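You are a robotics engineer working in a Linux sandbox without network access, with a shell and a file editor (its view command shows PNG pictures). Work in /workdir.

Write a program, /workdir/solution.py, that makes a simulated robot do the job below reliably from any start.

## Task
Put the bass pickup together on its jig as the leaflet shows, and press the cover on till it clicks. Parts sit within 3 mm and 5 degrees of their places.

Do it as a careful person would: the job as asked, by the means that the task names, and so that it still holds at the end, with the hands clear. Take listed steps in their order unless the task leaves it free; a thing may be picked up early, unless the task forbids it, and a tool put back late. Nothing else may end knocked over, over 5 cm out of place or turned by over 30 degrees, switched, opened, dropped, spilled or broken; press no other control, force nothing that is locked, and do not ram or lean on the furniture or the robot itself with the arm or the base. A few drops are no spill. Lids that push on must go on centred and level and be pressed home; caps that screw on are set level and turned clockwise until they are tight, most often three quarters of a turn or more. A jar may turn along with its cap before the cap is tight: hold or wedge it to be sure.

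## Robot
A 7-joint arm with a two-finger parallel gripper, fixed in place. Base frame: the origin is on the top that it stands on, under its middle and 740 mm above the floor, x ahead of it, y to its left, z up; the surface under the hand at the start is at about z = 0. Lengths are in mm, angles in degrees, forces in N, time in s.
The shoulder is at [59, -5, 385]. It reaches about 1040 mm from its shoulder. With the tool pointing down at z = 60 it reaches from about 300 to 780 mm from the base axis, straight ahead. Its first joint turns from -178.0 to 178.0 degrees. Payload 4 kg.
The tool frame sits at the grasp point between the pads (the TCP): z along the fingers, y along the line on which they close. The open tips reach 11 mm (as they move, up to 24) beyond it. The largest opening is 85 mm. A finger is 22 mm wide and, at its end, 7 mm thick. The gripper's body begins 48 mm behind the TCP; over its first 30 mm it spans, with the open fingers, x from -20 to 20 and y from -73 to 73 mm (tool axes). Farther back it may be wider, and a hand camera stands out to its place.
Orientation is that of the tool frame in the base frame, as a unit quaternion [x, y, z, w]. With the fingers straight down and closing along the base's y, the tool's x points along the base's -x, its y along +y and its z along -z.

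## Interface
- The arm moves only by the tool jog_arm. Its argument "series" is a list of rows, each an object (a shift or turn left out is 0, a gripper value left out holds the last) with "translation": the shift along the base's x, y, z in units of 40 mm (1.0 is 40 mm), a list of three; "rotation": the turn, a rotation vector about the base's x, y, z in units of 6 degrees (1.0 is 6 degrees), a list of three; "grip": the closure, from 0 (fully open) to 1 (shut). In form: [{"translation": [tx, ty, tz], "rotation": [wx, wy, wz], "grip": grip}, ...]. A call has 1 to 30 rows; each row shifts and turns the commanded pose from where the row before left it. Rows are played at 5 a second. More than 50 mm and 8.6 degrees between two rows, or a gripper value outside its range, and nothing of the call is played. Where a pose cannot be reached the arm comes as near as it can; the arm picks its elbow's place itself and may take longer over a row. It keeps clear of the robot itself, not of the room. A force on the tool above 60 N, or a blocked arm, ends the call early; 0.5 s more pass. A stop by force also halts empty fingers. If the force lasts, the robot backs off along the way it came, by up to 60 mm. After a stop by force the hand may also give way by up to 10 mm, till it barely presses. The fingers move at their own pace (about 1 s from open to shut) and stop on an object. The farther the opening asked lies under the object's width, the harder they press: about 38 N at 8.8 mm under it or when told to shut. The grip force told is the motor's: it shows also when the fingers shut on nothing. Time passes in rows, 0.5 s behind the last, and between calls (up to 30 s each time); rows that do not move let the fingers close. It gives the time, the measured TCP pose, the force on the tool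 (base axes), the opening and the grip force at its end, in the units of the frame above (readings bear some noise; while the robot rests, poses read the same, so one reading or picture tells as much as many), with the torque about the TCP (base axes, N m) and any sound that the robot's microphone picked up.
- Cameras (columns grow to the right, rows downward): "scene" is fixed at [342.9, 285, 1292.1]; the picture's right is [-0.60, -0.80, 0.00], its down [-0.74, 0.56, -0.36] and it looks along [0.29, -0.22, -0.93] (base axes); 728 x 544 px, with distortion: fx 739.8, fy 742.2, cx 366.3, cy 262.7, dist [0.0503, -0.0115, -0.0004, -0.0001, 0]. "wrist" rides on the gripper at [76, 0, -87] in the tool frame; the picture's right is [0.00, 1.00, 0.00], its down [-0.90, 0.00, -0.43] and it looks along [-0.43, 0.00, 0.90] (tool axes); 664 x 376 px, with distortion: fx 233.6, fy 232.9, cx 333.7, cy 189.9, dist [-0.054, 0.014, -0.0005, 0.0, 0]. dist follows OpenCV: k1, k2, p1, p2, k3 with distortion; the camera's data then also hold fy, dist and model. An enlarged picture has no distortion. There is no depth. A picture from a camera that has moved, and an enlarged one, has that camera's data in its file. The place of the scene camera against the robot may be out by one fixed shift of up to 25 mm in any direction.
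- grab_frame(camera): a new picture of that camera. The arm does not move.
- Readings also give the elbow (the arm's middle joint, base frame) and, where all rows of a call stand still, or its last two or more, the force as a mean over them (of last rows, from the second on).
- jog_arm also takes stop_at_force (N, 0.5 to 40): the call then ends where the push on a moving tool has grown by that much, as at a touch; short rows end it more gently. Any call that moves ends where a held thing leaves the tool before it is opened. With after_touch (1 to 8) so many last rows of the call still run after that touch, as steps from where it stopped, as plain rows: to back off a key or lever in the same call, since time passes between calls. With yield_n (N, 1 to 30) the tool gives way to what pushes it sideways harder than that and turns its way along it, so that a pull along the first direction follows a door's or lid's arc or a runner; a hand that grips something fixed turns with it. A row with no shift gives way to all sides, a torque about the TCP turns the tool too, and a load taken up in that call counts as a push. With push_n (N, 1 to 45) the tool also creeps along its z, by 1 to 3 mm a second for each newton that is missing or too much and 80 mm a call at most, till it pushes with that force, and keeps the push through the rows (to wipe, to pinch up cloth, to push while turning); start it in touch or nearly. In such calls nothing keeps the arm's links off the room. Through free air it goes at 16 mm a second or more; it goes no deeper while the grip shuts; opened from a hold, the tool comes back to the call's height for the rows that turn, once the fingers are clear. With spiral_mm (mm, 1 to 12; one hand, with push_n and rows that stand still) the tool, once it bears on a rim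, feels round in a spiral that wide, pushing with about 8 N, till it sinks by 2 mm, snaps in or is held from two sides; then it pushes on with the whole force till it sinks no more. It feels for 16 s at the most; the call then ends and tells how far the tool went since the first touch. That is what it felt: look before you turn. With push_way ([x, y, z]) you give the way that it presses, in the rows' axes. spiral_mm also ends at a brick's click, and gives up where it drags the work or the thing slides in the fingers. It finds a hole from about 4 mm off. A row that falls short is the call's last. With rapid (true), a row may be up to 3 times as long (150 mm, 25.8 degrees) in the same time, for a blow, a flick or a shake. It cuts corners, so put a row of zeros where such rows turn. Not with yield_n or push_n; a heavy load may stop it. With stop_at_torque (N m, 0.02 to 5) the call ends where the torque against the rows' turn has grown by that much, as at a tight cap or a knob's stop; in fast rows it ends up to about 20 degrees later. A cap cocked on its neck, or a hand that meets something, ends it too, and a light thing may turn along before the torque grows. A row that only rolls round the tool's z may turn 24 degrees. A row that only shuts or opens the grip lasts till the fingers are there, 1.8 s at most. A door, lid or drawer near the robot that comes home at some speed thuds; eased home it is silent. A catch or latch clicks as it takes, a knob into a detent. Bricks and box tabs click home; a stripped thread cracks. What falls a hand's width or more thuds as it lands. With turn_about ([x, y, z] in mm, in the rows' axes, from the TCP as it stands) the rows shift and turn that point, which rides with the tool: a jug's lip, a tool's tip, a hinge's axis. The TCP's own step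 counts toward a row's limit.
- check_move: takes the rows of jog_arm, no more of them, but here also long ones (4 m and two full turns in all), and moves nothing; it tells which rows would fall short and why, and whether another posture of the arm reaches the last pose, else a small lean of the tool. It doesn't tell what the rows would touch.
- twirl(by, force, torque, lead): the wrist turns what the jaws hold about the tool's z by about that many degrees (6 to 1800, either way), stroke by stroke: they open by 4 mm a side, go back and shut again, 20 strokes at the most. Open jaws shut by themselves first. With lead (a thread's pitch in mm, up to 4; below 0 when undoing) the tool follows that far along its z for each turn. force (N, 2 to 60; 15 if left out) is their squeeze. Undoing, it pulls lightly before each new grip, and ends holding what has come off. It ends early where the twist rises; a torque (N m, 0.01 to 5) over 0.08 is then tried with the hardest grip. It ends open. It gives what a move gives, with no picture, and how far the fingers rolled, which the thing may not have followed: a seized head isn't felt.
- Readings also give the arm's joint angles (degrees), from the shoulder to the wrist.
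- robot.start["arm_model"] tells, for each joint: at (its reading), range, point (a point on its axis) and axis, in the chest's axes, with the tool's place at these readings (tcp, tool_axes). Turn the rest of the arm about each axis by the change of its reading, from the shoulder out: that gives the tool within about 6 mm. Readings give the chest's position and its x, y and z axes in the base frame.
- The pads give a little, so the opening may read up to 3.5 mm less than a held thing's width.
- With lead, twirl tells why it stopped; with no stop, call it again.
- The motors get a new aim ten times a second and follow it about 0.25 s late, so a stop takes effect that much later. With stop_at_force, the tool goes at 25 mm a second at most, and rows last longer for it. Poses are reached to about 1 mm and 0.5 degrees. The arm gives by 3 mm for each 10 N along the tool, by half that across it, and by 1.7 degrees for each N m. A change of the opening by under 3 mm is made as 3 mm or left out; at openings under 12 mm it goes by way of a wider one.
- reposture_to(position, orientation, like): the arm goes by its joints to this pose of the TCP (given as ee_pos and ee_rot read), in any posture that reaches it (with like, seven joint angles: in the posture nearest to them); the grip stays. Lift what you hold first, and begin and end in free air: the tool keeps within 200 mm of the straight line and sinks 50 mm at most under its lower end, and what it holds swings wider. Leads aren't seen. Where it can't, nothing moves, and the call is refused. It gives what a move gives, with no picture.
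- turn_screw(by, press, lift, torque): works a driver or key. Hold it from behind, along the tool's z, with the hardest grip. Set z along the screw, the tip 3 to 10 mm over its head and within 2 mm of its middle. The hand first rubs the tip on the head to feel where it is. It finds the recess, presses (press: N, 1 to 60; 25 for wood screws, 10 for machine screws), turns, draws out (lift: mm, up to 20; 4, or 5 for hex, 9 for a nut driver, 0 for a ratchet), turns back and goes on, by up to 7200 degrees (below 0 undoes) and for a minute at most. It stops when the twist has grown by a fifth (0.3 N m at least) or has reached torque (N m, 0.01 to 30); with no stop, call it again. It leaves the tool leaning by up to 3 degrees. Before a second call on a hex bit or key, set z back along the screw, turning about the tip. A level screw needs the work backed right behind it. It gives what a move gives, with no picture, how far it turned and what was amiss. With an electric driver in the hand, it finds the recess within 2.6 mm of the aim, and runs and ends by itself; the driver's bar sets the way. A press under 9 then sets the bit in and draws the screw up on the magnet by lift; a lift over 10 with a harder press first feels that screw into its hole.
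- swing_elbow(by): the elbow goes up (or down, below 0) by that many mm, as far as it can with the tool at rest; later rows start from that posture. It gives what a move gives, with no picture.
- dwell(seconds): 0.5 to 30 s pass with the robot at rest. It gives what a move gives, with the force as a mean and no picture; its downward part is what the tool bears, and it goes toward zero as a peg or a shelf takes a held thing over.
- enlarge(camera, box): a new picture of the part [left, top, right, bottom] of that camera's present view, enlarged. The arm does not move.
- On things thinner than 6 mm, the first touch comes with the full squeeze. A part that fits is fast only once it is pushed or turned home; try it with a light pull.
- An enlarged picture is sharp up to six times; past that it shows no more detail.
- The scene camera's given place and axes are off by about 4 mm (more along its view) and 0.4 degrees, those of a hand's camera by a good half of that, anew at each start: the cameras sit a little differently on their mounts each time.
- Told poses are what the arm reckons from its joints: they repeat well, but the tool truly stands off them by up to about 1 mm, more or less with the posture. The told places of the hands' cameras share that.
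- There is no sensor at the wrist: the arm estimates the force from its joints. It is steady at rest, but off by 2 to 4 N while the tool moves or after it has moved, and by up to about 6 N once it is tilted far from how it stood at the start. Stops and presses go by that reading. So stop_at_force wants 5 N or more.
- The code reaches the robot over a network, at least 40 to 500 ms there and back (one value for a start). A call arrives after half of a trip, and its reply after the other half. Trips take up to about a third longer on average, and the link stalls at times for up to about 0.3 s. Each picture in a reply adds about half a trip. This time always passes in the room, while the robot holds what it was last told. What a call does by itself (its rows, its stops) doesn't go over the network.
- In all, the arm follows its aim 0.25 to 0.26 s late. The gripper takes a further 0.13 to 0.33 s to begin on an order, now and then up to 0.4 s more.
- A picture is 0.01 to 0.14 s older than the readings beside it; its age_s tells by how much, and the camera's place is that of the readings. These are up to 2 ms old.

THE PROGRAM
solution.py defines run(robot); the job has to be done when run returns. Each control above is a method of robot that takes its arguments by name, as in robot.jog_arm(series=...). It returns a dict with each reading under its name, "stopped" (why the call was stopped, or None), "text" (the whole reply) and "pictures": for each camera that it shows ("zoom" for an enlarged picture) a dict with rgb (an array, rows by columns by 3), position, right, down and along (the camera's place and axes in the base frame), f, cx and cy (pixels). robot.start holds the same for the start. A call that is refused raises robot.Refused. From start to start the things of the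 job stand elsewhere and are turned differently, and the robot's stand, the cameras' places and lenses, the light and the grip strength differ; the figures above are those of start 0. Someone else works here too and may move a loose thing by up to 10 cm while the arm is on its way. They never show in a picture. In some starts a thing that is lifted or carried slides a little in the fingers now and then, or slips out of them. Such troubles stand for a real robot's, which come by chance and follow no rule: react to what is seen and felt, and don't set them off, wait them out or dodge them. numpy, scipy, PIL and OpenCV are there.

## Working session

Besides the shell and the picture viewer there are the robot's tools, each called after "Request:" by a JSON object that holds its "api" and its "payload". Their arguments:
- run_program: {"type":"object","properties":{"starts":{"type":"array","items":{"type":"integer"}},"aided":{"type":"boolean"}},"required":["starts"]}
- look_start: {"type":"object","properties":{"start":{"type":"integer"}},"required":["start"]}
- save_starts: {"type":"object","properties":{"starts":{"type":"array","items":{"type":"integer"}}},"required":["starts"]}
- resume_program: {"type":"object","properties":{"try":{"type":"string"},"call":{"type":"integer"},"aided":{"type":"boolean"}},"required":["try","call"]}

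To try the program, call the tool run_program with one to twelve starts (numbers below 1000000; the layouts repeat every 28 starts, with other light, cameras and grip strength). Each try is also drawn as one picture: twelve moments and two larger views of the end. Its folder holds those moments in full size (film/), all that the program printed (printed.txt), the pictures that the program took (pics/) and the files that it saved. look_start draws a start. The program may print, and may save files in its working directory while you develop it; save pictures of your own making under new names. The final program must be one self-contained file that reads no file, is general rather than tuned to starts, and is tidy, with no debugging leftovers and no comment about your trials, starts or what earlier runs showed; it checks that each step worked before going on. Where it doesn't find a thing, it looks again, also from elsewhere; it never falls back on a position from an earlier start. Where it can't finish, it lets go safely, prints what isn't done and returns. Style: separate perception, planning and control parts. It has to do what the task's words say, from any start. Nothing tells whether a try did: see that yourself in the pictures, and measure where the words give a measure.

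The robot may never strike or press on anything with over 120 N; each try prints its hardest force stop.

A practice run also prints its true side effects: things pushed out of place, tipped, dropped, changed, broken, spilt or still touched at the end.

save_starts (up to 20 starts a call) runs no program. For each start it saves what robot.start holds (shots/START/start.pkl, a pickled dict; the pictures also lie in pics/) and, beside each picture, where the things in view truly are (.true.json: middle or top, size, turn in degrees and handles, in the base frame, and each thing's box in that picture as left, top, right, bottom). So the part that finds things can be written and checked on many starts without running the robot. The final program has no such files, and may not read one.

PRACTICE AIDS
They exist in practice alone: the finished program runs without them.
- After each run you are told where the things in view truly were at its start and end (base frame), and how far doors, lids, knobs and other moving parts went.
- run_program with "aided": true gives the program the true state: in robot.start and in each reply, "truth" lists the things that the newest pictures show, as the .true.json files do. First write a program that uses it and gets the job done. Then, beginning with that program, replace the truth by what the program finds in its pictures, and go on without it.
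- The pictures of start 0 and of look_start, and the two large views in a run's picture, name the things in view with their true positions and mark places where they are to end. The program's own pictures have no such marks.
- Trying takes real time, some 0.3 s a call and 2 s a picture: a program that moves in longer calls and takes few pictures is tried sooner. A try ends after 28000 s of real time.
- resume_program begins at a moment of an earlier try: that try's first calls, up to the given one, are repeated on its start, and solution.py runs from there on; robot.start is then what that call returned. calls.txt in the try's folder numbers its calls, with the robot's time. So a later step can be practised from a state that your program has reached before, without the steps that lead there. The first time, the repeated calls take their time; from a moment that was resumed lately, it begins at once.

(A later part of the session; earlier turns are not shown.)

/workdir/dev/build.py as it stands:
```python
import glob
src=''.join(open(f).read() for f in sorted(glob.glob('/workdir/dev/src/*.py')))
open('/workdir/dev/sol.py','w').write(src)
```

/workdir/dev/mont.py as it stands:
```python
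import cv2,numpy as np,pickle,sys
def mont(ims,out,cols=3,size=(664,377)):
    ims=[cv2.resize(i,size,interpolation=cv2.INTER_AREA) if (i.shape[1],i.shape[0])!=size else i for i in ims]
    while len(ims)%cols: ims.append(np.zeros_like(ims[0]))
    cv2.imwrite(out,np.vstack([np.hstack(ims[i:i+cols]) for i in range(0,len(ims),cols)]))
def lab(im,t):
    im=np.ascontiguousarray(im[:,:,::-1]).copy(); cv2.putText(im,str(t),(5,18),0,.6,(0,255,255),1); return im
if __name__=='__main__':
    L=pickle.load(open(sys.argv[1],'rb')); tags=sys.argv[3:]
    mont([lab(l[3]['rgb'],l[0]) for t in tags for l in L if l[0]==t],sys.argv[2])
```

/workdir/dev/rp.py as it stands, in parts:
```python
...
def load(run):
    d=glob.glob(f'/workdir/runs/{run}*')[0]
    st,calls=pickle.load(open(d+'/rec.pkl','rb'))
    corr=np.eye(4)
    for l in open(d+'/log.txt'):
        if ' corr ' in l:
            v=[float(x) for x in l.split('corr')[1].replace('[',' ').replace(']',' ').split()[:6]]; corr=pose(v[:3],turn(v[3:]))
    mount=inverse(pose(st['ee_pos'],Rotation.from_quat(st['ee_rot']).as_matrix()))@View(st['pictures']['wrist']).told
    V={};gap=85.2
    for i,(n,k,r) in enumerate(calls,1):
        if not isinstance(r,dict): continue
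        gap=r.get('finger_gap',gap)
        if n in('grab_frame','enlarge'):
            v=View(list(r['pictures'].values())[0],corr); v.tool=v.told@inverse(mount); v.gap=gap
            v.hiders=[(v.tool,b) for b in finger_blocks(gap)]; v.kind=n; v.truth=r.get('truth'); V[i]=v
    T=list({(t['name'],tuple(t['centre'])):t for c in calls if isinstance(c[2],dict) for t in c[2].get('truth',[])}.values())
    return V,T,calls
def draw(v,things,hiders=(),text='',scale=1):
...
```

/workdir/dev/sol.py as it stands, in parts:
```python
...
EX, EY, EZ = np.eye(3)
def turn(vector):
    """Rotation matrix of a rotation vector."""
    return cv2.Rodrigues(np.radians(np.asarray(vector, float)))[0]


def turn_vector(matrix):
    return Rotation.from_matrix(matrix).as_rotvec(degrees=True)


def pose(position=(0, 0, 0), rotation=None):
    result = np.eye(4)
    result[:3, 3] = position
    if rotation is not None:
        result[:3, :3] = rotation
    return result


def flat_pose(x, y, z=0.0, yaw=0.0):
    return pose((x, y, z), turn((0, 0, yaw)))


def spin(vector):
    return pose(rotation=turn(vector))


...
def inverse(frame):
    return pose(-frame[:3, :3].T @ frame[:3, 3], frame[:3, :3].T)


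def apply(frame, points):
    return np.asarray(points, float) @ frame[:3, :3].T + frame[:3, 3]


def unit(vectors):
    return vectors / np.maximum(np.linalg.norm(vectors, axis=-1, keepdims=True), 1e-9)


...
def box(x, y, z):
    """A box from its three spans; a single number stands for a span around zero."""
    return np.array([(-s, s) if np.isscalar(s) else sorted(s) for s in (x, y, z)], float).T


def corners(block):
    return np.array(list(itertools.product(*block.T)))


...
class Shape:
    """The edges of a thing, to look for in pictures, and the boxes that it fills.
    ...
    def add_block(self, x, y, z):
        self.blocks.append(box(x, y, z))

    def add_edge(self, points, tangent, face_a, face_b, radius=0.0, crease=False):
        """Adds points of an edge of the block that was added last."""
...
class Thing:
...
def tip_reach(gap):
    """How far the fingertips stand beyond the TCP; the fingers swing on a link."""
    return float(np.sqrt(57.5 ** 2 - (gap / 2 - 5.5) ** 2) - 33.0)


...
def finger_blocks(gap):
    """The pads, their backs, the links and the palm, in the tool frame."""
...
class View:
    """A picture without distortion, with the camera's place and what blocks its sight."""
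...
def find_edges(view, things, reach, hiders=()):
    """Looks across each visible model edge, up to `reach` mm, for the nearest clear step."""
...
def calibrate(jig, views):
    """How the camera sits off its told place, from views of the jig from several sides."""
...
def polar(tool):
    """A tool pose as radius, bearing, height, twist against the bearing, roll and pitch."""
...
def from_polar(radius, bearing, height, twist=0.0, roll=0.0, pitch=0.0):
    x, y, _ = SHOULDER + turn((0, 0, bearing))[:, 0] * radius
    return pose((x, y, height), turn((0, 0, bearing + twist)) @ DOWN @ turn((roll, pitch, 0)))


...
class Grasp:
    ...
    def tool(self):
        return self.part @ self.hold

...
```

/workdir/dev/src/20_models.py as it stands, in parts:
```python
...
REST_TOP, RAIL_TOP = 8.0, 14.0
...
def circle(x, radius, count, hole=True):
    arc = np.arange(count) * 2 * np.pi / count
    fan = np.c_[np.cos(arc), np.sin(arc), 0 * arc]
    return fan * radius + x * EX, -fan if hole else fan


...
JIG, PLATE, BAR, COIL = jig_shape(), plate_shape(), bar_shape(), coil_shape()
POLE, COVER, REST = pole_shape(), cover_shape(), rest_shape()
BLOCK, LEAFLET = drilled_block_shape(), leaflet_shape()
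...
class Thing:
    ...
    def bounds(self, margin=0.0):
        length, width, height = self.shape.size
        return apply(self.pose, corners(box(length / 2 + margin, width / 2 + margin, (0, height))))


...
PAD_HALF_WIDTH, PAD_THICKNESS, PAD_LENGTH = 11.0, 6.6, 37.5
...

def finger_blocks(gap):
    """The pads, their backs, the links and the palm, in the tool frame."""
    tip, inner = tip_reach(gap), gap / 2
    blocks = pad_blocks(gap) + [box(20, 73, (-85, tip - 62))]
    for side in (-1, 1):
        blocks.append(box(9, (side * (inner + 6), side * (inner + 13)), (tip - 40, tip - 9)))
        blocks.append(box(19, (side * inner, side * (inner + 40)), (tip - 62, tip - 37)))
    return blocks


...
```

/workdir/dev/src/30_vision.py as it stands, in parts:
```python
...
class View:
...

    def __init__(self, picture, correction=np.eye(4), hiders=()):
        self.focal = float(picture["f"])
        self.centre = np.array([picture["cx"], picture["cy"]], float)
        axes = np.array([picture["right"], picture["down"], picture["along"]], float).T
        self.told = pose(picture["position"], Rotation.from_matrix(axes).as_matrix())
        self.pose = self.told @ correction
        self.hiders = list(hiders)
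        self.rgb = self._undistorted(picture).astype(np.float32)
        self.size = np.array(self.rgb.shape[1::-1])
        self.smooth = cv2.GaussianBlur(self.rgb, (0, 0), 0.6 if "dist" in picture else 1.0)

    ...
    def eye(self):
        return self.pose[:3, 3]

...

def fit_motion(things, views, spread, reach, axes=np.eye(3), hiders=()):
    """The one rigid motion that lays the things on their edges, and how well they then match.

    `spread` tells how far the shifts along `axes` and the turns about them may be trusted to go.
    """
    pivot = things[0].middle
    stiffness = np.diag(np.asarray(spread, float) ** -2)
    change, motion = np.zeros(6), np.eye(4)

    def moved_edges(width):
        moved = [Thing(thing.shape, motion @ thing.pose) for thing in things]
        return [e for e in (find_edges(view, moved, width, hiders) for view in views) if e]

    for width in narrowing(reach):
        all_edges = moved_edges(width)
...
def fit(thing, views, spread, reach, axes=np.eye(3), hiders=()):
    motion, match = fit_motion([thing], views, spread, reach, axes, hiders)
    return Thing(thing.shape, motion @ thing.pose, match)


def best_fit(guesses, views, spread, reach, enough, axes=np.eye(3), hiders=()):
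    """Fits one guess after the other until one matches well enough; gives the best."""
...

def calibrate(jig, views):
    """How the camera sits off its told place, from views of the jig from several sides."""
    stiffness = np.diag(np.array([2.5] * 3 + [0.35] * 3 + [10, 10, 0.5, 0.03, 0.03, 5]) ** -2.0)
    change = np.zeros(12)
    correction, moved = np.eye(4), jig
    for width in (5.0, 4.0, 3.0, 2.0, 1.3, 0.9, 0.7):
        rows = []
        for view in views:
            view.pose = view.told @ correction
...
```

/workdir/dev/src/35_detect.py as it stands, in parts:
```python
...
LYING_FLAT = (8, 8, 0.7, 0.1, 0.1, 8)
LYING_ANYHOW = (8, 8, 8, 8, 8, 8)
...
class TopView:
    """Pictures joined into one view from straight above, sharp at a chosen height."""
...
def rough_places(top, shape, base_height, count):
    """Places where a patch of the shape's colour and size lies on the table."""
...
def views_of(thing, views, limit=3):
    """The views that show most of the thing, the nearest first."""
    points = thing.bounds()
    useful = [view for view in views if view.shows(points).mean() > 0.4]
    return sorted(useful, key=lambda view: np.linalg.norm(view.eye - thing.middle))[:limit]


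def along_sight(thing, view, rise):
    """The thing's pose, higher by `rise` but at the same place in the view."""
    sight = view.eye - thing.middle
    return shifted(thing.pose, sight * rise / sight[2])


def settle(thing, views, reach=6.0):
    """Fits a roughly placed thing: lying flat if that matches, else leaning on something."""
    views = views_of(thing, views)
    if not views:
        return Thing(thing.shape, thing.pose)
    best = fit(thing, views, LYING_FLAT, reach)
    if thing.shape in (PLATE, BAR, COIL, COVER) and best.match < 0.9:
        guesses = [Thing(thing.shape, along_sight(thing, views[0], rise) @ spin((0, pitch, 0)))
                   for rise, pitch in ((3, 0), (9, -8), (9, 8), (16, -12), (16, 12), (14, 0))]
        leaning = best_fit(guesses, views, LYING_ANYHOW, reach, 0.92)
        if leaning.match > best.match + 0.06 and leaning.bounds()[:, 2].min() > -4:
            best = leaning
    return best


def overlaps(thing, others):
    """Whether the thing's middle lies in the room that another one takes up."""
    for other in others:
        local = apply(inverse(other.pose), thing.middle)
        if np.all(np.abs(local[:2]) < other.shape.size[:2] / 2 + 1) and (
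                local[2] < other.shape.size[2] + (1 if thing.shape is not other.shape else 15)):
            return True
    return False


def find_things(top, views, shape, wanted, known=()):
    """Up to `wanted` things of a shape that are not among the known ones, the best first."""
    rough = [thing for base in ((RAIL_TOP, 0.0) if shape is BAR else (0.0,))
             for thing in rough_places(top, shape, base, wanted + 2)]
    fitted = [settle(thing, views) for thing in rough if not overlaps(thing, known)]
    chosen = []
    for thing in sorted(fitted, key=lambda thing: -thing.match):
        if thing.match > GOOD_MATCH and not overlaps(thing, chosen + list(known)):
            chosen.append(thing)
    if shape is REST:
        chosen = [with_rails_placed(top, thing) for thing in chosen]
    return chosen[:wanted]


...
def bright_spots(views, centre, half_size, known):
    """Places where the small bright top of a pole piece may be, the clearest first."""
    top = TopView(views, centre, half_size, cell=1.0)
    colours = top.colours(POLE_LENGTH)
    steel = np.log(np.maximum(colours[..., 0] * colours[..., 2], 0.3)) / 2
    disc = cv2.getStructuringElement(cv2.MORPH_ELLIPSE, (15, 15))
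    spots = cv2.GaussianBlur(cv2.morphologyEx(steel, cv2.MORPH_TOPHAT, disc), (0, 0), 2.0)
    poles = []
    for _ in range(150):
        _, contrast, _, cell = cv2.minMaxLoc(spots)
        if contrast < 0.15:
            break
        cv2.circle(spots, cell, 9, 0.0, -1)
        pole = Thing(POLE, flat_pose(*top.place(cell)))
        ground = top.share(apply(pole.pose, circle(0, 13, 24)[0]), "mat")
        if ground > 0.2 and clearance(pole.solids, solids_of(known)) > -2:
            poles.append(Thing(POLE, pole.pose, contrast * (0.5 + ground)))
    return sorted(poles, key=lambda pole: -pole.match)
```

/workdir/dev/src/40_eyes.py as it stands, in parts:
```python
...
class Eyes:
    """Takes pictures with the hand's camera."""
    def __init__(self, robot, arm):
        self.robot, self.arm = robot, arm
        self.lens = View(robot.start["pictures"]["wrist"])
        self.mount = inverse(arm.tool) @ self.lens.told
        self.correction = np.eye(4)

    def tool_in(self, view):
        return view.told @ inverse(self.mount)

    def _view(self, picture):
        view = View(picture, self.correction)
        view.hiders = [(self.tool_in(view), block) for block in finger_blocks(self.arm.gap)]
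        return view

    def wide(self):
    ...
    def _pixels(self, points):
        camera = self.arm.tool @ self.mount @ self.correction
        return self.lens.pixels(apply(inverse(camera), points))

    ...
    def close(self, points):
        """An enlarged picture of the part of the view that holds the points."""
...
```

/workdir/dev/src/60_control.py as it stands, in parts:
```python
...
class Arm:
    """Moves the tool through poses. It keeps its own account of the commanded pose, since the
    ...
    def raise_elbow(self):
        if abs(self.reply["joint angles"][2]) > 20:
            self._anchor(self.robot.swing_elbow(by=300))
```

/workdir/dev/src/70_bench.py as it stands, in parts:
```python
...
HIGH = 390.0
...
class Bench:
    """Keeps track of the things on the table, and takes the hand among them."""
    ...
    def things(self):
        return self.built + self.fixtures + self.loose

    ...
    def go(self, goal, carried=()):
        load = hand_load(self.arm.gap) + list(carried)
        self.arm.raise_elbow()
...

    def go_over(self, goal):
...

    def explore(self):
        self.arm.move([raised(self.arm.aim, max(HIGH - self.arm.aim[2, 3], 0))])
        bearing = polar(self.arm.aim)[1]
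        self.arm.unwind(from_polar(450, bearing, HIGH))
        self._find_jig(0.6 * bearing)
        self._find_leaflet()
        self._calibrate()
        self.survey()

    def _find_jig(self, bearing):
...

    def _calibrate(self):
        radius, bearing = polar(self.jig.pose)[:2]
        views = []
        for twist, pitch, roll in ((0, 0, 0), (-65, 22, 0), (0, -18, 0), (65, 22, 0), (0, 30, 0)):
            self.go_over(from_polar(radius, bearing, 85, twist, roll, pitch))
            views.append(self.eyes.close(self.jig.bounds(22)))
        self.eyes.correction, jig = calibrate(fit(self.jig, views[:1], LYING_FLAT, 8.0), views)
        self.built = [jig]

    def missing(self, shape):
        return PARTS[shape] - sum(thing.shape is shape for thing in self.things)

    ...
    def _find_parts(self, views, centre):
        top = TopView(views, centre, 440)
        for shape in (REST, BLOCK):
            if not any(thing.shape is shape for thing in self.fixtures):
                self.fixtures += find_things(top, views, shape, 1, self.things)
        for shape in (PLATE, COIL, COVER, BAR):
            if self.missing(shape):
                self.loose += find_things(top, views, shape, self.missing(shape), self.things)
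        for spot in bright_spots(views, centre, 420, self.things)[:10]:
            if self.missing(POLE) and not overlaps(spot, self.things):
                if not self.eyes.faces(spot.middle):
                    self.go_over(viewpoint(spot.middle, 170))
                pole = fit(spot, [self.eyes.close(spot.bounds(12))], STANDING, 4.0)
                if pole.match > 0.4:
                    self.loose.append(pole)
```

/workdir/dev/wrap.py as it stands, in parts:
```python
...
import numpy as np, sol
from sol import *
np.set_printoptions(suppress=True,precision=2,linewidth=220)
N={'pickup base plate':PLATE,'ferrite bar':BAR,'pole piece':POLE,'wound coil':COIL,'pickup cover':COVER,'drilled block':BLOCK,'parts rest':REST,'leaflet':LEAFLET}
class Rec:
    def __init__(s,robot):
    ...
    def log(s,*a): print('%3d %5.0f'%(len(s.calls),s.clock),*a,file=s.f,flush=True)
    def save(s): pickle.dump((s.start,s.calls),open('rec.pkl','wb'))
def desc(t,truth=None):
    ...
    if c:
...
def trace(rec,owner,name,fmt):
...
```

View /workdir/v/a.png

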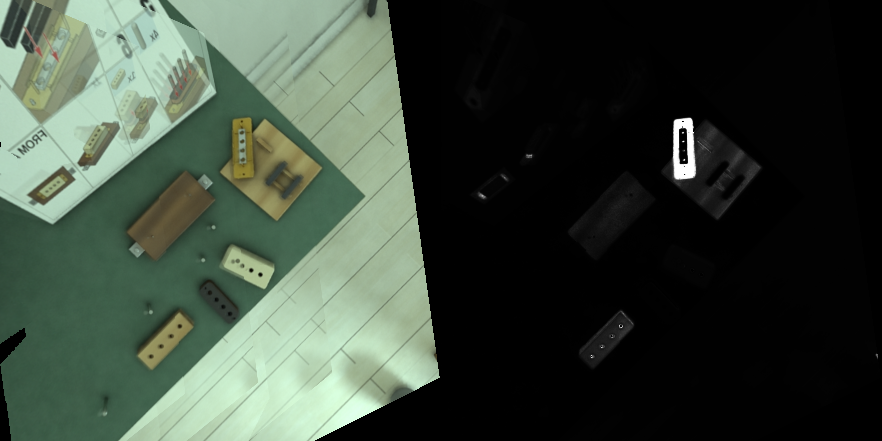

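View /workdir/v/b.png

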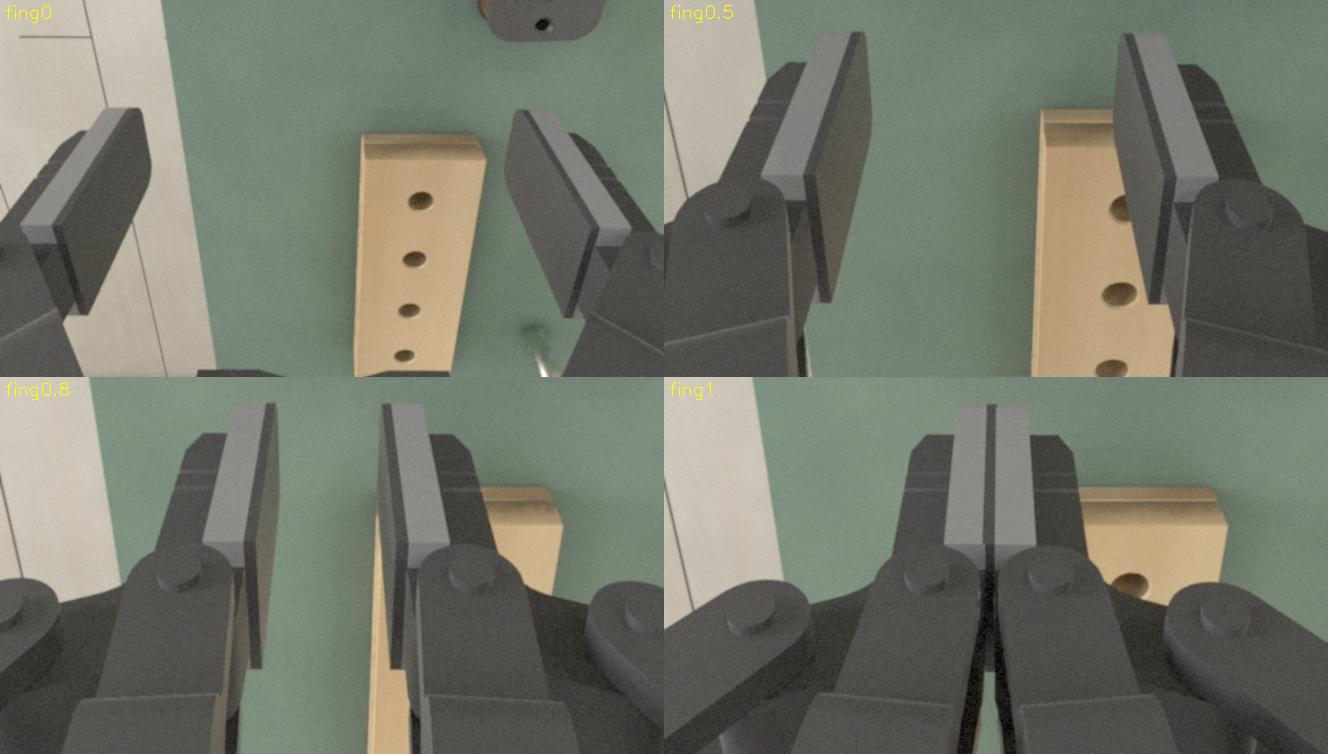

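```bash
cd /workdir; cat > dev/padfit.py <<'E'
import sys; sys.path.insert(0,'/workdir/dev')
from rp import *
from scipy.optimize import least_squares
L=pickle.load(open('/workdir/runs/004_start5/log.pkl','rb'))
st=pickle.load(open('/workdir/shots/5/start.pkl','rb'))
mount=inverse(pose(st['ee_pos'],Rotation.from_quat(st['ee_rot']).as_matrix()))@View(st['pictures']['wrist']).told
print(mount, st['ee_rot'])
def mk(l):
    v=View(l[3]); v.tool=v.told@inverse(mount); v.gap=l[5]; v.hiders=[(v.tool,b) for b in finger_blocks(l[5])]; return v
J=[mk(l) for l in L if l[0].startswith('jig')]
corr,jig=calibrate(Thing(JIG,flat_pose(251.8,-449.5,0,-45)),J)
print(corr[:3,3],turn_vector(corr[:3,:3]),desc(jig))
F=[mk(l) for l in L if l[0].startswith('fing')]
def pads(gap,p):
    a,b,c,d,far,g0,tp=p
    s=Shape('pads',(22,gap,30)); tip=tip_reach(gap); g=gap/2
    for side in(-1,1):
        s.add_block(0.01,0.01,0.01)
        up=np.outer(np.linspace(tip-27,tip-3,12),EZ)
        for y in(a,b): s.add_edge(up+(11,side*(g+y),0),EZ,EX,-EZ,crease=True)
        ac=np.outer(np.linspace(2,5.6,6),EY)*side
        s.add_edge(ac+(11,side*g,tip),EY,EX,-EZ,crease=True)
        s.add_edge(ac+(11,side*g,tip-c),EY,EX,-EZ,crease=True)
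        if gap>30:
            s.add_edge(up+(-far,side*(g+g0),0),EZ,EX,-EZ,crease=True)
            s.add_edge(np.outer(np.linspace(-7,7,8),EX)+(0,side*(g+g0),tip+tp),EX,EX,-EZ,crease=True)
    return s
x=np.r_[corr[:3,3],turn_vector(corr[:3,:3]),1.2,6.6,31,37,11,0,0]; x0=x.copy()
for v in F: v.hiders=[]
for w in(2.5,1.5,1,.6,.6):
    E=[]
    for v in F:
        v.pose=v.told@pose(x[:3],turn(x[3:6])); e=find_edges(v,[Thing(pads(v.gap,x[6:]),v.tool)],w); E.append((v,e,e.normals@v.pose[:3,:3]))
        assert len(e.points)==len(pads(v.gap,x[6:]).point)
    def res(x):
        o=[]
        for v,e,n in E:
            P=apply(inverse(v.told@pose(x[:3],turn(x[3:6])))@v.tool,pads(v.gap,x[6:]).point); o.append(dot(n,P)*e.found)
        return np.r_[np.concatenate(o),(x-x0)*np.r_[[.01]*3,[RW]*3,[.01]*7]]
    RW=float(sys.argv[1])
    r=least_squares(res,x,loss='soft_l1',f_scale=.1); x=r.x
print(x,np.median(np.abs(r.fun)),[v.gap for v in F])
mont([draw(v,[Thing(pads(v.gap,x[6:]),v.tool)]) for v in F],'/workdir/v/b.png',cols=2)
E
python3 dev/padfit.py 0.1; python3 dev/padfit.py 10
```

```text
[[  0.    -0.9   -0.43  75.13]
 [  1.     0.     0.     0.08]
 [ -0.    -0.43   0.9  -86.85]
 [  0.     0.     0.     1.  ]] [0.001, 1.0, -0.001, 0.001]
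[1.15 1.47 0.3 ] [-0.18 -0.01 -0.27] jig [ 251.7 -449.6    0.1] yaw -45.1 tilt 0.0 m0.97
[ 0.71 -1.11  5.17 -0.59  0.   -0.31  1.03  6.06 24.55 37.   11.15 -0.27  4.5 ] 0.05301165453118095 [85.2, 42.5, 17.1, 0.0]
[[  0.    -0.9   -0.43  75.13]
 [  1.     0.     0.     0.08]
 [ -0.    -0.43   0.9  -86.85]
 [  0.     0.     0.     1.  ]] [0.001, 1.0, -0.001, 0.001]
[1.15 1.47 0.3 ] [-0.18 -0.01 -0.27] jig [ 251.7 -449.6    0.1] yaw -45.1 tilt 0.0 m0.97
[ 0.75 -0.3   4.59 -0.18 -0.01 -0.28  1.08  6.12 24.87 37.   11.11 -0.24  4.21] 0.05434037778581491 [85.2, 42.5, 17.1, 0.0]
```

View /workdir/v/b.png

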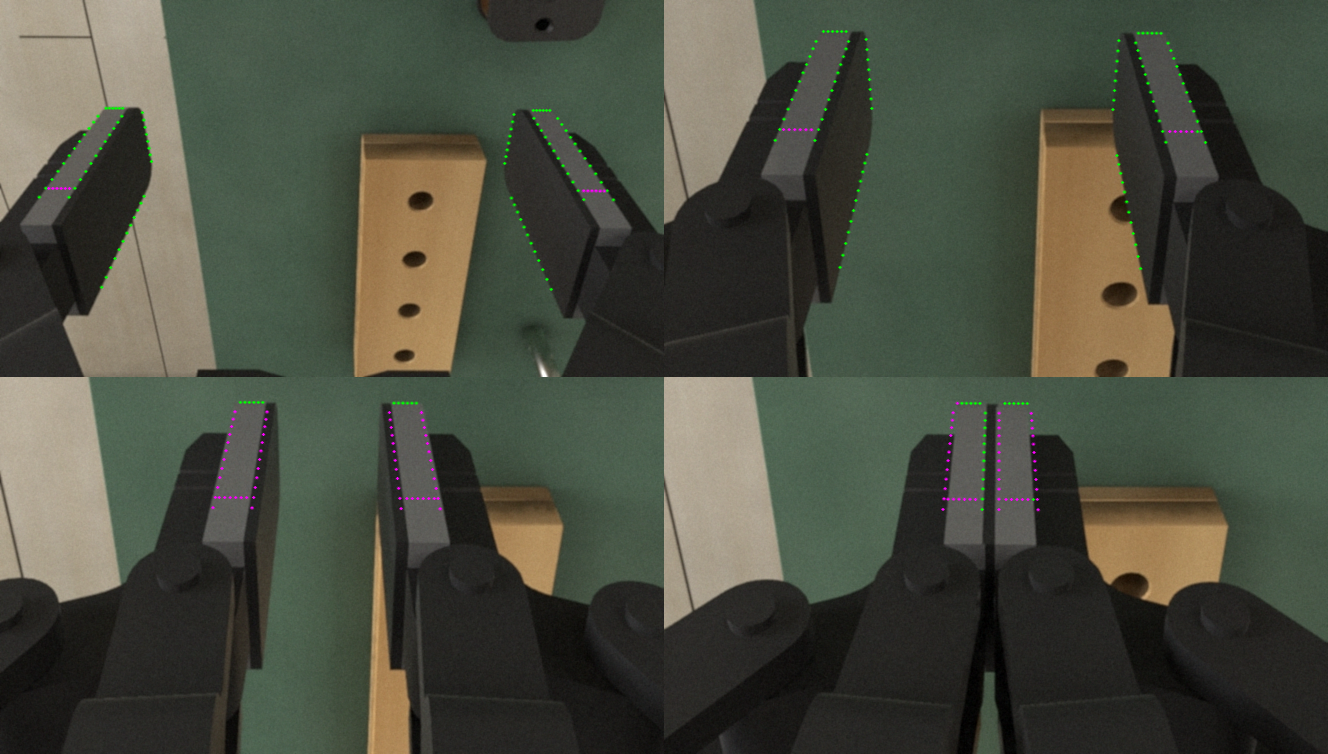

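```bash
cd /workdir; python3 - <<'E'
import sys; sys.path.insert(0,'/workdir/dev')
from rp import *
for run in('006_start13','006_start4'):
    V,T,calls=load(run)
    last=None
    for i,(n,k,r) in enumerate(calls,1):
        if 'ee_pos' in r: last=r
        if i in V and i<36:
            t=pose(last['ee_pos'],Rotation.from_quat(last['ee_rot']).as_matrix()); m=inverse(t)@V[i].told
            print(i,n[:4],m[:3,3],V[i].told[:3,3]-apply(t,[76,0,-87]),polar(t).round(),turn_vector(m[:3,:3]))
for s in range(14):
    st=pickle.load(open(f'/workdir/shots/{s}/start.pkl','rb'))
    t=pose(st['ee_pos'],Rotation.from_quat(st['ee_rot']).as_matrix()); p=st['pictures']['wrist']; m=inverse(t)@View(p).told
    print(s,m[:3,3],turn_vector(m[:3,:3]),p['f'],p['cx'],p['cy'],p['position'],p['along'])
E
```

```text
4 grab [ 75.64  -0.75 -86.99] [-0.15  0.82 -0.07] [480. -14. 390.   0.  -0.  10.] [-19.78 -19.96  88.41]
6 grab [ 75.59  -0.58 -86.64] [-0.26  0.62 -0.43] [405.  -8. 390.   0.  -0.  10.] [-19.87 -19.99  88.29]
8 enla [ 75.64  -0.36 -86.93] [-0.31  0.4  -0.07] [444.  -7.  85.   0.  -0.   0.] [-19.88 -20.02  88.3 ]
10 enla [ 75.14  -0.62 -87.31] [ 0.32  1.06 -0.04] [445.  -8.  85. -65.  -0.  22.] [-19.87 -20.11  88.32]
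13 enla [ 75.97  -0.39 -87.01] [0.02 0.39 0.02] [444.  -8.  85.   0.   0. -18.] [-19.94 -19.99  88.39]
16 enla [ 76.39  -0.03 -86.64] [ 0.24  0.44 -0.18] [445.  -8.  85.  65.  -0.  22.] [-19.95 -19.86  88.46]
19 enla [ 75.89  -0.69 -86.8 ] [ 0.09  0.68 -0.23] [445.  -8.  86.   0.  -0.  30.] [-19.86 -19.92  88.35]
22 grab [ 75.82  -0.53 -86.86] [-0.1   0.55 -0.14] [276.  -8. 230.   0.   0.   0.] [-19.95 -19.97  88.47]
25 grab [ 75.71  -0.66 -87.06] [-0.2   0.69  0.06] [425.  -8. 230.   0.   0.  -0.] [-19.87 -19.95  88.45]
27 grab [ 75.97  -0.4  -87.01] [0.03 0.4  0.01] [575.  -8. 230.   0.   0.  -0.] [-19.78 -19.87  88.47]
29 grab [ 75.93  -0.2  -86.67] [ 0.03  0.19 -0.34] [725.  -8. 230.  -0.  -0.  12.] [-19.9  -19.98  88.48]
31 enla [ 75.91  -0.32 -86.8 ] [-0.07  0.32 -0.2 ] [540.  -4. 171.  -0.   0.   0.] [-19.88 -19.98  88.46]
33 enla [ 76.16  -0.65 -87.13] [-0.03  0.67  0.12] [431.  17. 170.  -0.  -0.  -0.] [-19.88 -19.82  88.46]
34 enla [ 76.26  -0.62 -87.13] [0.07 0.67 0.12] [431.  17. 170.  -0.  -0.  -0.] [-19.88 -19.82  88.46]
35 enla [ 76.26  -0.62 -87.13] [0.07 0.67 0.12] [431.  17. 170.  -0.  -0.  -0.] [-19.89 -19.83  88.46]
4 grab [ 76.11  -0.28 -87.14] [-0.12  0.27  0.16] [480.  40. 390.  -0.  -0.  10.] [-19.9  -20.05  88.43]
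6 grab [ 75.65  -0.46 -87.02] [-0.55  0.16 -0.04] [568.  36. 390.   0.   0.  10.] [-19.93 -19.97  88.49]
8 enla [ 75.97  -0.58 -87.01] [-0.37  0.45  0.01] [608.  36.  85.  -0.  -0.   0.] [-19.95 -19.97  88.4 ]
10 enla [ 75.48  -0.38 -87.33] [-0.34  0.63  0.11] [609.  36.  86. -65.  -0.  22.] [-19.95 -20.04  88.37]
13 enla [ 76.01  -0.19 -87.13] [-0.07  0.18  0.12] [608.  36.  85.   0.   0. -18.] [-19.92 -20.06  88.39]
15 enla [ 76.07   0.09 -87.11] [0.08 0.04 0.13] [608.  36.  85.  65.   0.  22.] [-19.93 -19.99  88.45]
18 enla [ 75.95  -0.64 -87.09] [-0.46  0.46  0.06] [608.  36.  85.   0.   0.  30.] [-19.86 -19.94  88.35]
20 grab [ 75.84  -0.07 -86.84] [-0.14 -0.01 -0.19] [725.  36. 230.   0.   0.  12.] [-19.93 -20.    88.38]
23 grab [ 75.63  -0.05 -87.01] [-0.33 -0.18  0.01] [575.  36. 230.  -0.  -0.   0.] [-19.98 -20.05  88.43]
26 grab [ 75.92  -0.15 -87.04] [-0.15  0.07  0.04] [424.  36. 231.  -0.  -0.  -0.] [-19.9  -20.02  88.36]
28 grab [ 75.99  -0.29 -86.89] [-0.18  0.23 -0.11] [275.  36. 230.   0.  -0.  -0.] [-19.94 -20.08  88.34]
29 enla [ 75.99  -0.29 -86.89] [-0.18  0.23 -0.11] [275.  36. 230.   0.  -0.  -0.] [-19.95 -20.09  88.34]
31 enla [ 75.7   -0.33 -87.08] [-0.46 -0.03  0.03] [707.  50. 171.   0.  -0.   9.] [-19.85 -19.96  88.39]
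33 enla [ 76.22  -0.13 -86.59] [-0.01  0.25 -0.41] [348.  60. 171.  -0.   0.  -0.] [-20.01 -20.02  88.37]
35 enla [ 75.95  -0.16 -87.06] [-0.14  0.1   0.04] [770.  30. 171.   0.   0.  18.] [-19.9  -20.03  88.42]
0 [ 76.    0.4 -87.1] [-20.01 -19.91  88.25] 233.6 333.7 189.9 [ 417.3 -226.8  440.9] [ 0.43  0.   -0.9 ]
1 [ 75.2   0.5 -86.9] [-19.93 -19.95  88.45] 233.6 333.7 189.9 [442.4 222.3 381.4] [ 0.43  0.   -0.9 ]
2 [ 75.7   -0.45 -87.1 ] [-20.02 -19.97  88.35] 233.6 333.7 189.9 [ 408.5 -245.9  406.9] [ 0.43 -0.   -0.9 ]
3 [ 75.2    0.07 -86.8 ] [-19.91 -19.97  88.33] 233.6 333.7 189.9 [ 384.4 -289.8  441. ] [ 0.43  0.   -0.9 ]
4 [ 75.77   0.43 -86.95] [-20.04 -19.93  88.41] 233.6 333.7 189.9 [152.6 398.9 421.7] [ 0.43 -0.   -0.9 ]
5 [ 75.13   0.08 -86.85] [-20.02 -19.92  88.34] 233.6 333.7 189.9 [ 224.1 -298.9  377.3] [ 0.43 -0.   -0.9 ]
6 [ 75.23   0.1  -86.85] [-20.12 -20.01  88.4 ] 233.6 333.7 189.9 [467.5  34.  404.1] [ 0.43  0.   -0.9 ]
7 [ 76.2    0.03 -87.2 ] [-20.02 -19.89  88.37] 233.6 333.7 189.9 [ 111.5 -413.6  380. ] [ 0.43  0.   -0.9 ]
8 [ 76.4   -0.07 -87.  ] [-19.89 -19.95  88.37] 233.6 333.7 189.9 [ 288.2 -402.7  425.9] [ 0.43 -0.   -0.9 ]
9 [ 75.33   0.27 -87.15] [-19.9  -20.    88.32] 233.6 333.7 189.9 [416.1 206.5 339.5] [ 0.43  0.   -0.9 ]
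10 [ 76.1  -0.2 -87.2] [-20.1  -19.93  88.36] 233.6 333.7 189.9 [187.6 474.9 383.2] [ 0.43  0.   -0.9 ]
11 [ 75.4   0.4 -87.1] [-19.9  -20.05  88.44] 233.6 333.7 189.9 [290.4 265.5 415.7] [ 0.43 -0.   -0.9 ]
12 [ 76.     0.83 -86.8 ] [-20.01 -20.    88.44] 233.6 333.7 189.9 [ 273.2 -368.7  403. ] [ 0.43 -0.   -0.9 ]
13 [ 75.43   0.5  -86.95] [-20.05 -20.02  88.39] 233.6 333.7 189.9 [ 430.4 -197.7  366.3] [ 0.43  0.   -0.9 ]
```

```bash
cd /workdir; python3 - <<'E'
import sys; sys.path.insert(0,'/workdir/dev')
from rp import *
L=pickle.load(open('/workdir/runs/004_start5/log.pkl','rb'))
print(repr(L[3][3]['along'].tolist()),L[3][3]['position'].tolist(),L[3][2])
a=unit(np.array([-.43,0,.9029])); M=pose((76,0,-87),np.c_[EY,np.cross(a,EY),a])
def mk(l,mode):
    v=View(l[3]); t=pose(l[1],Rotation.from_quat(l[2]).as_matrix())
    if mode==1: v.told=t@M
    if mode==2: t=pose(l[1],(v.told@inverse(M))[:3,:3]); v.told=t@M
    v.pose=v.told; v.hiders=[(t,b) for b in finger_blocks(l[5])]; return v
for mode in range(3):
    J=[mk(l,mode) for l in L if l[0].startswith('jig')]
    corr,jig=calibrate(Thing(JIG,flat_pose(251.8,-449.5,0,-45)),J)
    D=np.array([fit(jig,[v],(3,3,3,.01,.01,.01),1.5).pose[:3,3]-jig.pose[:3,3] for v in J])
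    print(mode,corr[:3,3],turn_vector(corr[:3,:3]),desc(jig),D.std(0))
E
```

```text
[-0.0666, 0.0691, -0.9954] [234.6, -432.9, 221.3] [0.91, -0.377, 0.161, 0.066]
0 [1.15 1.47 0.3 ] [-0.18 -0.01 -0.27] jig [ 251.7 -449.6    0.1] yaw -45.1 tilt 0.0 m0.97 [0.14 0.19 0.16]
1 [0.75 1.37 0.9 ] [-0.21  0.12 -0.27] jig [ 251.1 -449.8   -0.4] yaw -45.0 tilt 0.0 m0.96 [0.19 0.25 0.21]
2 [0.71 1.24 0.84] [-0.24  0.13 -0.33] jig [ 251.2 -449.8   -0.4] yaw -45.0 tilt 0.0 m0.97 [0.17 0.19 0.19]
```

```bash
cd /workdir; cat > dev/padfit.py <<'E'
import sys; sys.path.insert(0,'/workdir/dev')
from rp import *
from scipy.optimize import least_squares
L=pickle.load(open('/workdir/runs/004_start5/log.pkl','rb'))
a=unit(np.array([-.43,0,.9029])); M=pose((76,0,-87),np.c_[EY,np.cross(a,EY),a])
def mk(l):
    v=View(l[3]); v.told=M; v.gap=l[5]; return v
F=[mk(l) for l in L if l[0].startswith('fing')]
def pads(gap,p):
    a,b,c,w,far,g0,tp,tq=p
    s=Shape('pads',(22,gap,30)); tip=tip_reach(gap); g=gap/2
    for side in(-1,1):
        s.add_block(0.01,0.01,0.01)
        up=np.outer(np.linspace(tip-27,tip-3,12),EZ)
        for y in(a,b): s.add_edge(up+(w,side*(g+y),0),EZ,EX,-EZ,crease=True)
        ac=np.outer(np.linspace(2,5.2,6),EY)*side
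        s.add_edge(ac+(w,side*g,tip+tq),EY,EX,-EZ,crease=True)
        s.add_edge(ac+(w,side*g,tip-c),EY,EX,-EZ,crease=True)
        if gap>30:
            s.add_edge(up+(-far,side*(g+g0),0),EZ,EX,-EZ,crease=True)
            s.add_edge(np.outer(np.linspace(-7,7,8),EX)+(0,side*(g+g0),tip+tp),EX,EX,-EZ,crease=True)
    return s
x=np.r_[0.71,1.24,0.84,-.24,.13,-.33,1.0,6.2,31,11,11,0,0,0]; x0=x.copy()
W=np.array(eval(sys.argv[1]))
for w in(2,1.5,1,.6,.6):
    E=[]
    for v in F:
        v.pose=v.told@pose(x[:3],turn(x[3:6])); e=find_edges(v,[Thing(pads(v.gap,x[6:]),np.eye(4))],w); E.append((v,e,e.normals@v.pose[:3,:3]))
    def res(x):
        o=[]
        for v,e,n in E:
            P=apply(inverse(v.told@pose(x[:3],turn(x[3:6]))),pads(v.gap,x[6:]).point); o.append(dot(n,P)*e.found)
        return np.r_[np.concatenate(o),(x-x0)*W]
    r=least_squares(res,x,loss='soft_l1',f_scale=.1); x=r.x
print(x,np.median(np.abs(r.fun)))
for v in F: v.pose=v.told@pose(x[:3],turn(x[3:6]))
mont([draw(v,[Thing(pads(v.gap,x[6:]),np.eye(4))]) for v in F],'/workdir/v/b.png',cols=2)
E
python3 dev/padfit.py "[.01,.01,.01,10,10,10,.01,.01,.01,10,.01,.01,.01,10]"; python3 dev/padfit.py "[.01,10,10,10,10,10]+[.01]*8"
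```

```text
[ 0.68  0.31  5.14 -0.24  0.13 -0.33  1.08  6.12 31.79 11.   11.1  -0.25  4.22  0.  ] 0.04879055376241226
[ 0.67  1.24  0.84 -0.24  0.13 -0.33  1.09  6.13 31.   11.99 10.06 -0.24 -0.05 -4.23] 0.04646913256936047
```

View /workdir/v/b.png

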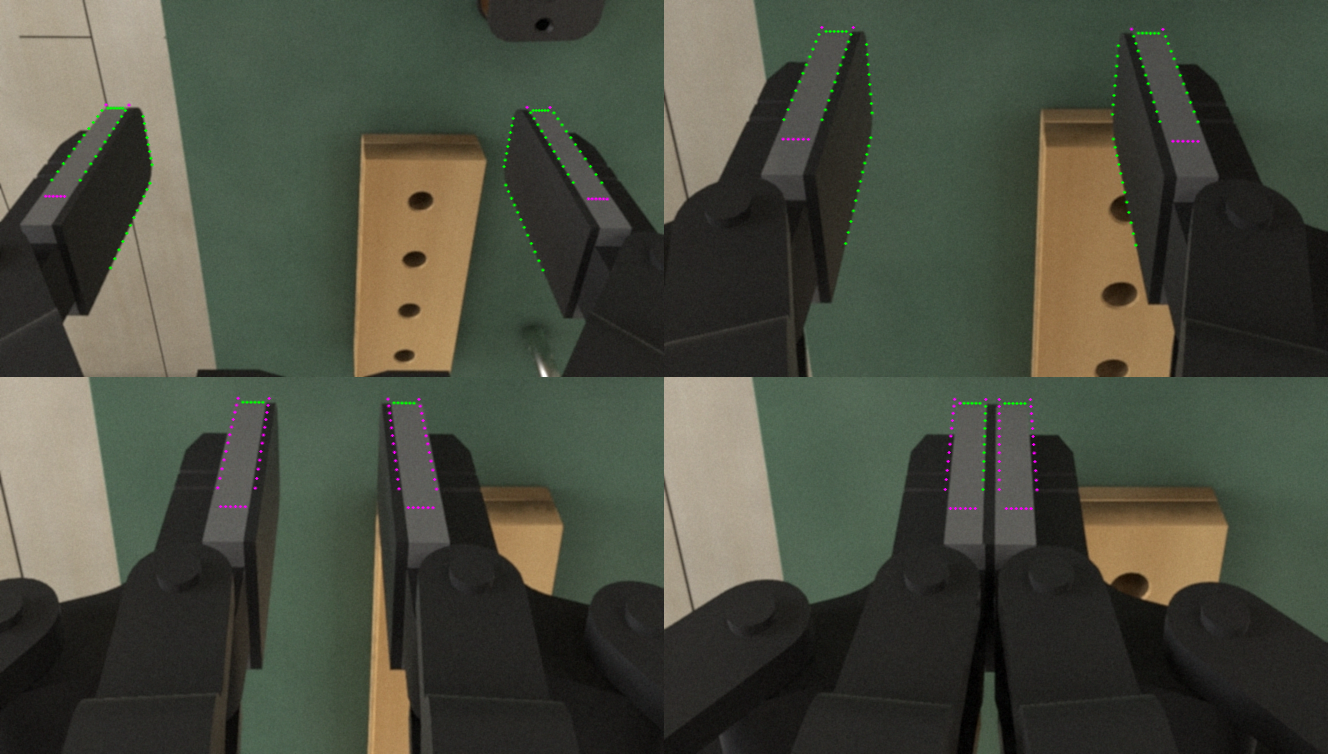

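```bash
cd /workdir; python3 - <<'E'
p='dev/src/30_vision.py'; s=open(p).read()
i=s.index('def calibrate(')
open('dev/jigcal.py','w').write('from sol import *\n'+s[i:])
s=s[:i].rstrip()+'\n'
s=s.replace('''    def __init__(self, picture, correction=np.eye(4), hiders=()):
        self.focal = float(picture["f"])
        self.centre = np.array([picture["cx"], picture["cy"]], float)
        axes = np.array([picture["right"], picture["down"], picture["along"]], float).T
        self.told = pose(picture["position"], Rotation.from_matrix(axes).as_matrix())
        self.pose = self.told @ correction
        self.hiders = list(hiders)
''','''    def __init__(self, picture):
        self.focal = float(picture["f"])
        self.centre = np.array([picture["cx"], picture["cy"]], float)
        axes = np.array([picture["right"], picture["down"], picture["along"]], float).T
        self.pose = pose(picture["position"], Rotation.from_matrix(axes).as_matrix())
        self.hiders = []
''')
s=s.replace("pivot = things[0].middle\n","pivot = things[0].middle if pivot is None else pivot\n").replace("def fit_motion(things, views, spread, reach, axes=np.eye(3), hiders=()):","def fit_motion(things, views, spread, reach, axes=np.eye(3), hiders=(), pivot=None):")
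open(p,'w').write(s)

p='dev/src/20_models.py'; s=open(p).read()
s=s.replace('''def finger_blocks(gap):''','''def pads_shape(gap):
    """The edges of the open pads that the hand's camera sees: rubber on a light grey body."""
    shape, tip, near = Shape("pads", (0, 0, 0)), tip_reach(gap), PAD_HALF_WIDTH
    lengthwise = np.outer(np.linspace(tip - 34, tip - 7, 16), EZ)
    for side in (-1, 1):
        rubber, body = side * (gap / 2 - 0.24) * EY, side * (gap / 2 + 1.09) * EY
        across = body + np.outer(np.linspace(0.8, 4.2, 8), side * EY)
        shape.add_edge(lengthwise + body + near * EX, EZ, EX, -EZ, crease=True)
        shape.add_edge(lengthwise + body + (near, side * 5.04, 0), EZ, EX, -EZ, crease=True)
        shape.add_edge(lengthwise + rubber - near * EX, EZ, EX, -EZ, crease=True)
        shape.add_edge(np.outer(np.linspace(-5, 5, 10), EX) + rubber + tip * EZ, EX, EX, -EZ, crease=True)
        shape.add_edge(across + (near, 0, tip), EY, EX, EZ, radius=6.0)
        shape.add_edge(across + (near, 0, tip - PAD_LENGTH), EY, EX, -EZ, crease=True)
    return shape


def finger_blocks(gap):''')
open(p,'w').write(s)

p='dev/src/40_eyes.py'; s=open(p).read()
s=s.replace('''        self.mount = inverse(arm.tool) @ self.lens.told
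        self.correction = np.eye(4)

    def tool_in(self, view):
        return view.told @ inverse(self.mount)

    def _view(self, picture):
        view = View(picture, self.correction)
        view.hiders = [(self.tool_in(view), block) for block in finger_blocks(self.arm.gap)]
        return view
''','''        self.told_mount = self.mount = inverse(arm.tool) @ self.lens.pose

    def _view(self, picture):
        view = View(picture)
        view.tool = pose(self.arm.tool[:3, 3], (view.pose @ inverse(self.told_mount))[:3, :3])
        view.pose = view.tool @ self.mount
        view.hiders = [(view.tool, block) for block in finger_blocks(self.arm.gap)]
        return view

    def calibrate(self):
        """Finds how the camera truly sits on the hand from a picture of the open pads."""
        span = box(14, self.arm.gap / 2 + 12, (-32, 18))
        view = self.close(apply(self.arm.tool, corners(span)))
        view.pose, view.hiders = self.told_mount, []
        pads, fits = pads_shape(self.arm.gap), []
        for shift in itertools.product((0, -3.5, 3.5), repeat=3):
            motion, match = fit_motion([Thing(pads, pose(shift))], [view], (4, 4, 4, 0.3, 0.3, 0.3),
                                       2.5, pivot=view.eye + shift)
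            fits.append((match, motion @ pose(shift)))
            if match > 0.9:
                break
        match, motion = max(fits, key=lambda entry: entry[0])
        self.mount = inverse(motion) @ self.told_mount
        return match
''').replace("self.arm.tool @ self.mount @ self.correction","self.arm.tool @ self.mount")
open(p,'w').write(s)

p='dev/src/70_bench.py'; s=open(p).read()
i=s.index('    def _calibrate(self):'); j=s.index('    def missing(')
s=s[:i]+s[j:]
s=s.replace("        self._calibrate()\n","")
s=s.replace("        self._find_jig(0.6 * bearing)\n","""        self.go(from_polar(480, 0.6 * bearing, HIGH, pitch=10))
        self.eyes.calibrate()
        self._find_jig(0.6 * bearing)
""")
s=s.replace("""        top = TopView(views, centre, 440)
""","""        top = TopView(views, centre, 440)
        if len(self.built) == 1:
            self.built = [fit(self.jig, views_of(self.jig, views), LYING_FLAT, 5.0)]
""")
open(p,'w').write(s)

p='dev/src/60_control.py'; s=open(p).read()
s=s.replace('[2]) > 20','[2]) > 35')
open(p,'w').write(s)

p='dev/src/35_detect.py'; s=open(p).read()
i=s.index('def settle('); j=s.index('def find_things(')
s=s[:i]+'''def settle(thing, views, reach=6.0):
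    """Fits a roughly placed thing: lying flat if that matches, else leaning on something."""
    views = views_of(thing, views)
    if not views:
        return Thing(thing.shape, thing.pose)
    best = fit(thing, views, LYING_FLAT, reach)
    if thing.shape in (PLATE, BAR, COIL, COVER) and best.match < 0.88:
        guesses = [Thing(thing.shape, along_sight(thing, views[0], rise) @ spin((0, pitch, 0)))
                   for rise, pitch in ((3, 0), (9, -8), (9, 8), (14, -12), (14, 12), (14, 0))]
        leaning = best_fit(guesses, views, LYING_ANYHOW, reach, 0.92)
        if 0.45 < leaning.match < 0.92:
            guesses = [Thing(thing.shape, leaning.pose @ pose((shift, 0, 0), turn((0, pitch, 0))))
                       for shift in (0, -5, 5) for pitch in (0, -5, 5)]
            leaning = best_fit([leaning] + guesses, views, LYING_ANYHOW, reach * 0.7, 0.92)
        if leaning.match > best.match + 0.08 and leaning.bounds()[:, 2].min() > -4:
            best = leaning
    return best


def overlaps(thing, others):
    """Whether the thing's middle lies in the room that another one takes up."""
    for other in others:
        local = apply(inverse(other.pose), thing.middle)
        if np.all(np.abs(local[:2]) < other.shape.size[:2] / 2 + 1) and (
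                local[2] < other.shape.size[2] + (1 if thing.shape is not other.shape else 15)):
            return True
    return False


'''+s[j:]
s=s.replace('''    rough = [thing for base in ((RAIL_TOP, 0.0) if shape is BAR else (0.0,))
             for thing in rough_places(top, shape, base, wanted + 2)]
    fitted = [settle(thing, views) for thing in rough if not overlaps(thing, known)]
    chosen = []
    for thing in sorted(fitted, key=lambda thing: -thing.match):
''','''    rough = [thing for base in ((RAIL_TOP, 0.0) if shape is BAR else (0.0,))
             for thing in rough_places(top, shape, base, wanted + 2)]
    parts = [thing for thing in known if thing.shape not in (JIG, REST, BLOCK)]
    fitted = []
    for thing in rough:
        if not overlaps(thing, parts + [other for other in fitted if other.match > 0.8]):
            fitted.append(settle(thing, views))
    chosen = []
    for thing in sorted(fitted, key=lambda thing: -thing.match):
''')
s=s.replace('''    spots = cv2.GaussianBlur(cv2.morphologyEx(steel, cv2.MORPH_TOPHAT, disc), (0, 0), 2.0)
''','''    spots = cv2.GaussianBlur(cv2.morphologyEx(steel, cv2.MORPH_TOPHAT, disc), (0, 0), 2.0)
    strokes = [cv2.line(np.zeros((25, 25), np.uint8), tuple(12 - end), tuple(12 + end), 1)
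               for end in np.round(circle(0, 12, 16)[0][:8, :2]).astype(int)]
    spots -= np.max([cv2.morphologyEx(spots, cv2.MORPH_OPEN, line) for line in strokes], axis=0)
''')
open(p,'w').write(s)

p='dev/rp.py'; s=open(p).read()
i=s.index('    corr=np.eye(4)'); j=s.index('    T=list(')
s=s[:i]+'''    class A: pass
    a=A(); r=A(); r.start=st; a.tool=pose(st['ee_pos'],Rotation.from_quat(st['ee_rot']).as_matrix()); a.gap=85.2
    eyes=Eyes(r,a); V={}
    if os.path.exists(d+'/mount.npy'): eyes.mount=np.load(d+'/mount.npy')
    for i,(n,k,r) in enumerate(calls,1):
        if not isinstance(r,dict): continue
        if n in('grab_frame','enlarge'):
            v=eyes._view(list(r['pictures'].values())[0]); v.gap=a.gap; v.kind=n; v.truth=r.get('truth'); v.eyes=eyes; V[i]=v
        elif 'ee_pos' in r: a.tool=pose(r['ee_pos'],Rotation.from_quat(r['ee_rot']).as_matrix()); a.gap=r['finger_gap']
'''+s[j:]
open(p,'w').write(s)
E
cat > solution.py <<'E'
import sys; sys.path.insert(0,'/workdir/dev')
from wrap import *
from jigcal import calibrate
def run(robot):
    rec=Rec(robot)
    trace(rec,sol,'fit',lambda r,t,*a,**k: desc(r) if t.shape is POLE and r.match<.6 else None)
    trace(rec,Eyes,'calibrate',lambda r,*a,**k: 'match %.2f'%r)
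    try:
        arm=Arm(rec); eyes=Eyes(rec,arm); b=Bench(arm,eyes)
        b.explore(); np.save('mount.npy',eyes.mount)
        T={(t['name'],tuple(t['centre'])):t for c in rec.calls for t in c[2].get('truth',[])}.values()
        c=inverse(eyes.told_mount)@eyes.mount
        rec.log('corr',c[:3,3],turn_vector(c[:3,:3]))
        for t in b.things: rec.log(desc(t,T))
        radius, bearing = polar(b.jig.pose)[:2]
        views = []
        for twist, pitch, roll in ((0, 0, 0), (-65, 22, 0), (0, -18, 0), (65, 22, 0), (0, 30, 0)):
            b.go_over(from_polar(radius, bearing, 85, twist, roll, pitch))
            views.append(eyes.close(b.jig.bounds(22))); views[-1].told=views[-1].tool@eyes.told_mount
        c,jig=calibrate(b.jig,views)
        rec.log('jigc',c[:3,3],turn_vector(c[:3,:3]),desc(jig))
    except Exception: rec.log(traceback.format_exc())
    rec.save()
E
python3 dev/build.py; python3 - <<'E'
import sys; sys.path.insert(0,'/workdir/dev')
from rp import *
L=pickle.load(open('/workdir/runs/004_start5/log.pkl','rb'))
a=unit(np.array([-.43,0,.9029])); M=pose((76,0,-87),np.c_[EY,np.cross(a,EY),a])
l=[l for l in L if l[0]=='fing0'][0]; v=View(l[3]); v.pose=M
m,match=fit_motion([Thing(pads_shape(85.2),np.eye(4))],[v],(4,4,4,.3,.3,.3),2.5,pivot=v.eye)
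c=inverse(M)@inverse(m)@M; print(match,c[:3,3],turn_vector(c[:3,:3]))
cv2.imwrite('v/a.png',draw(v,[Thing(pads_shape(85.2),m)],scale=2))
E
```

```text
0.7297297297297297 [1.19 1.67 2.62] [-0.05  0.03 -0.02]
```

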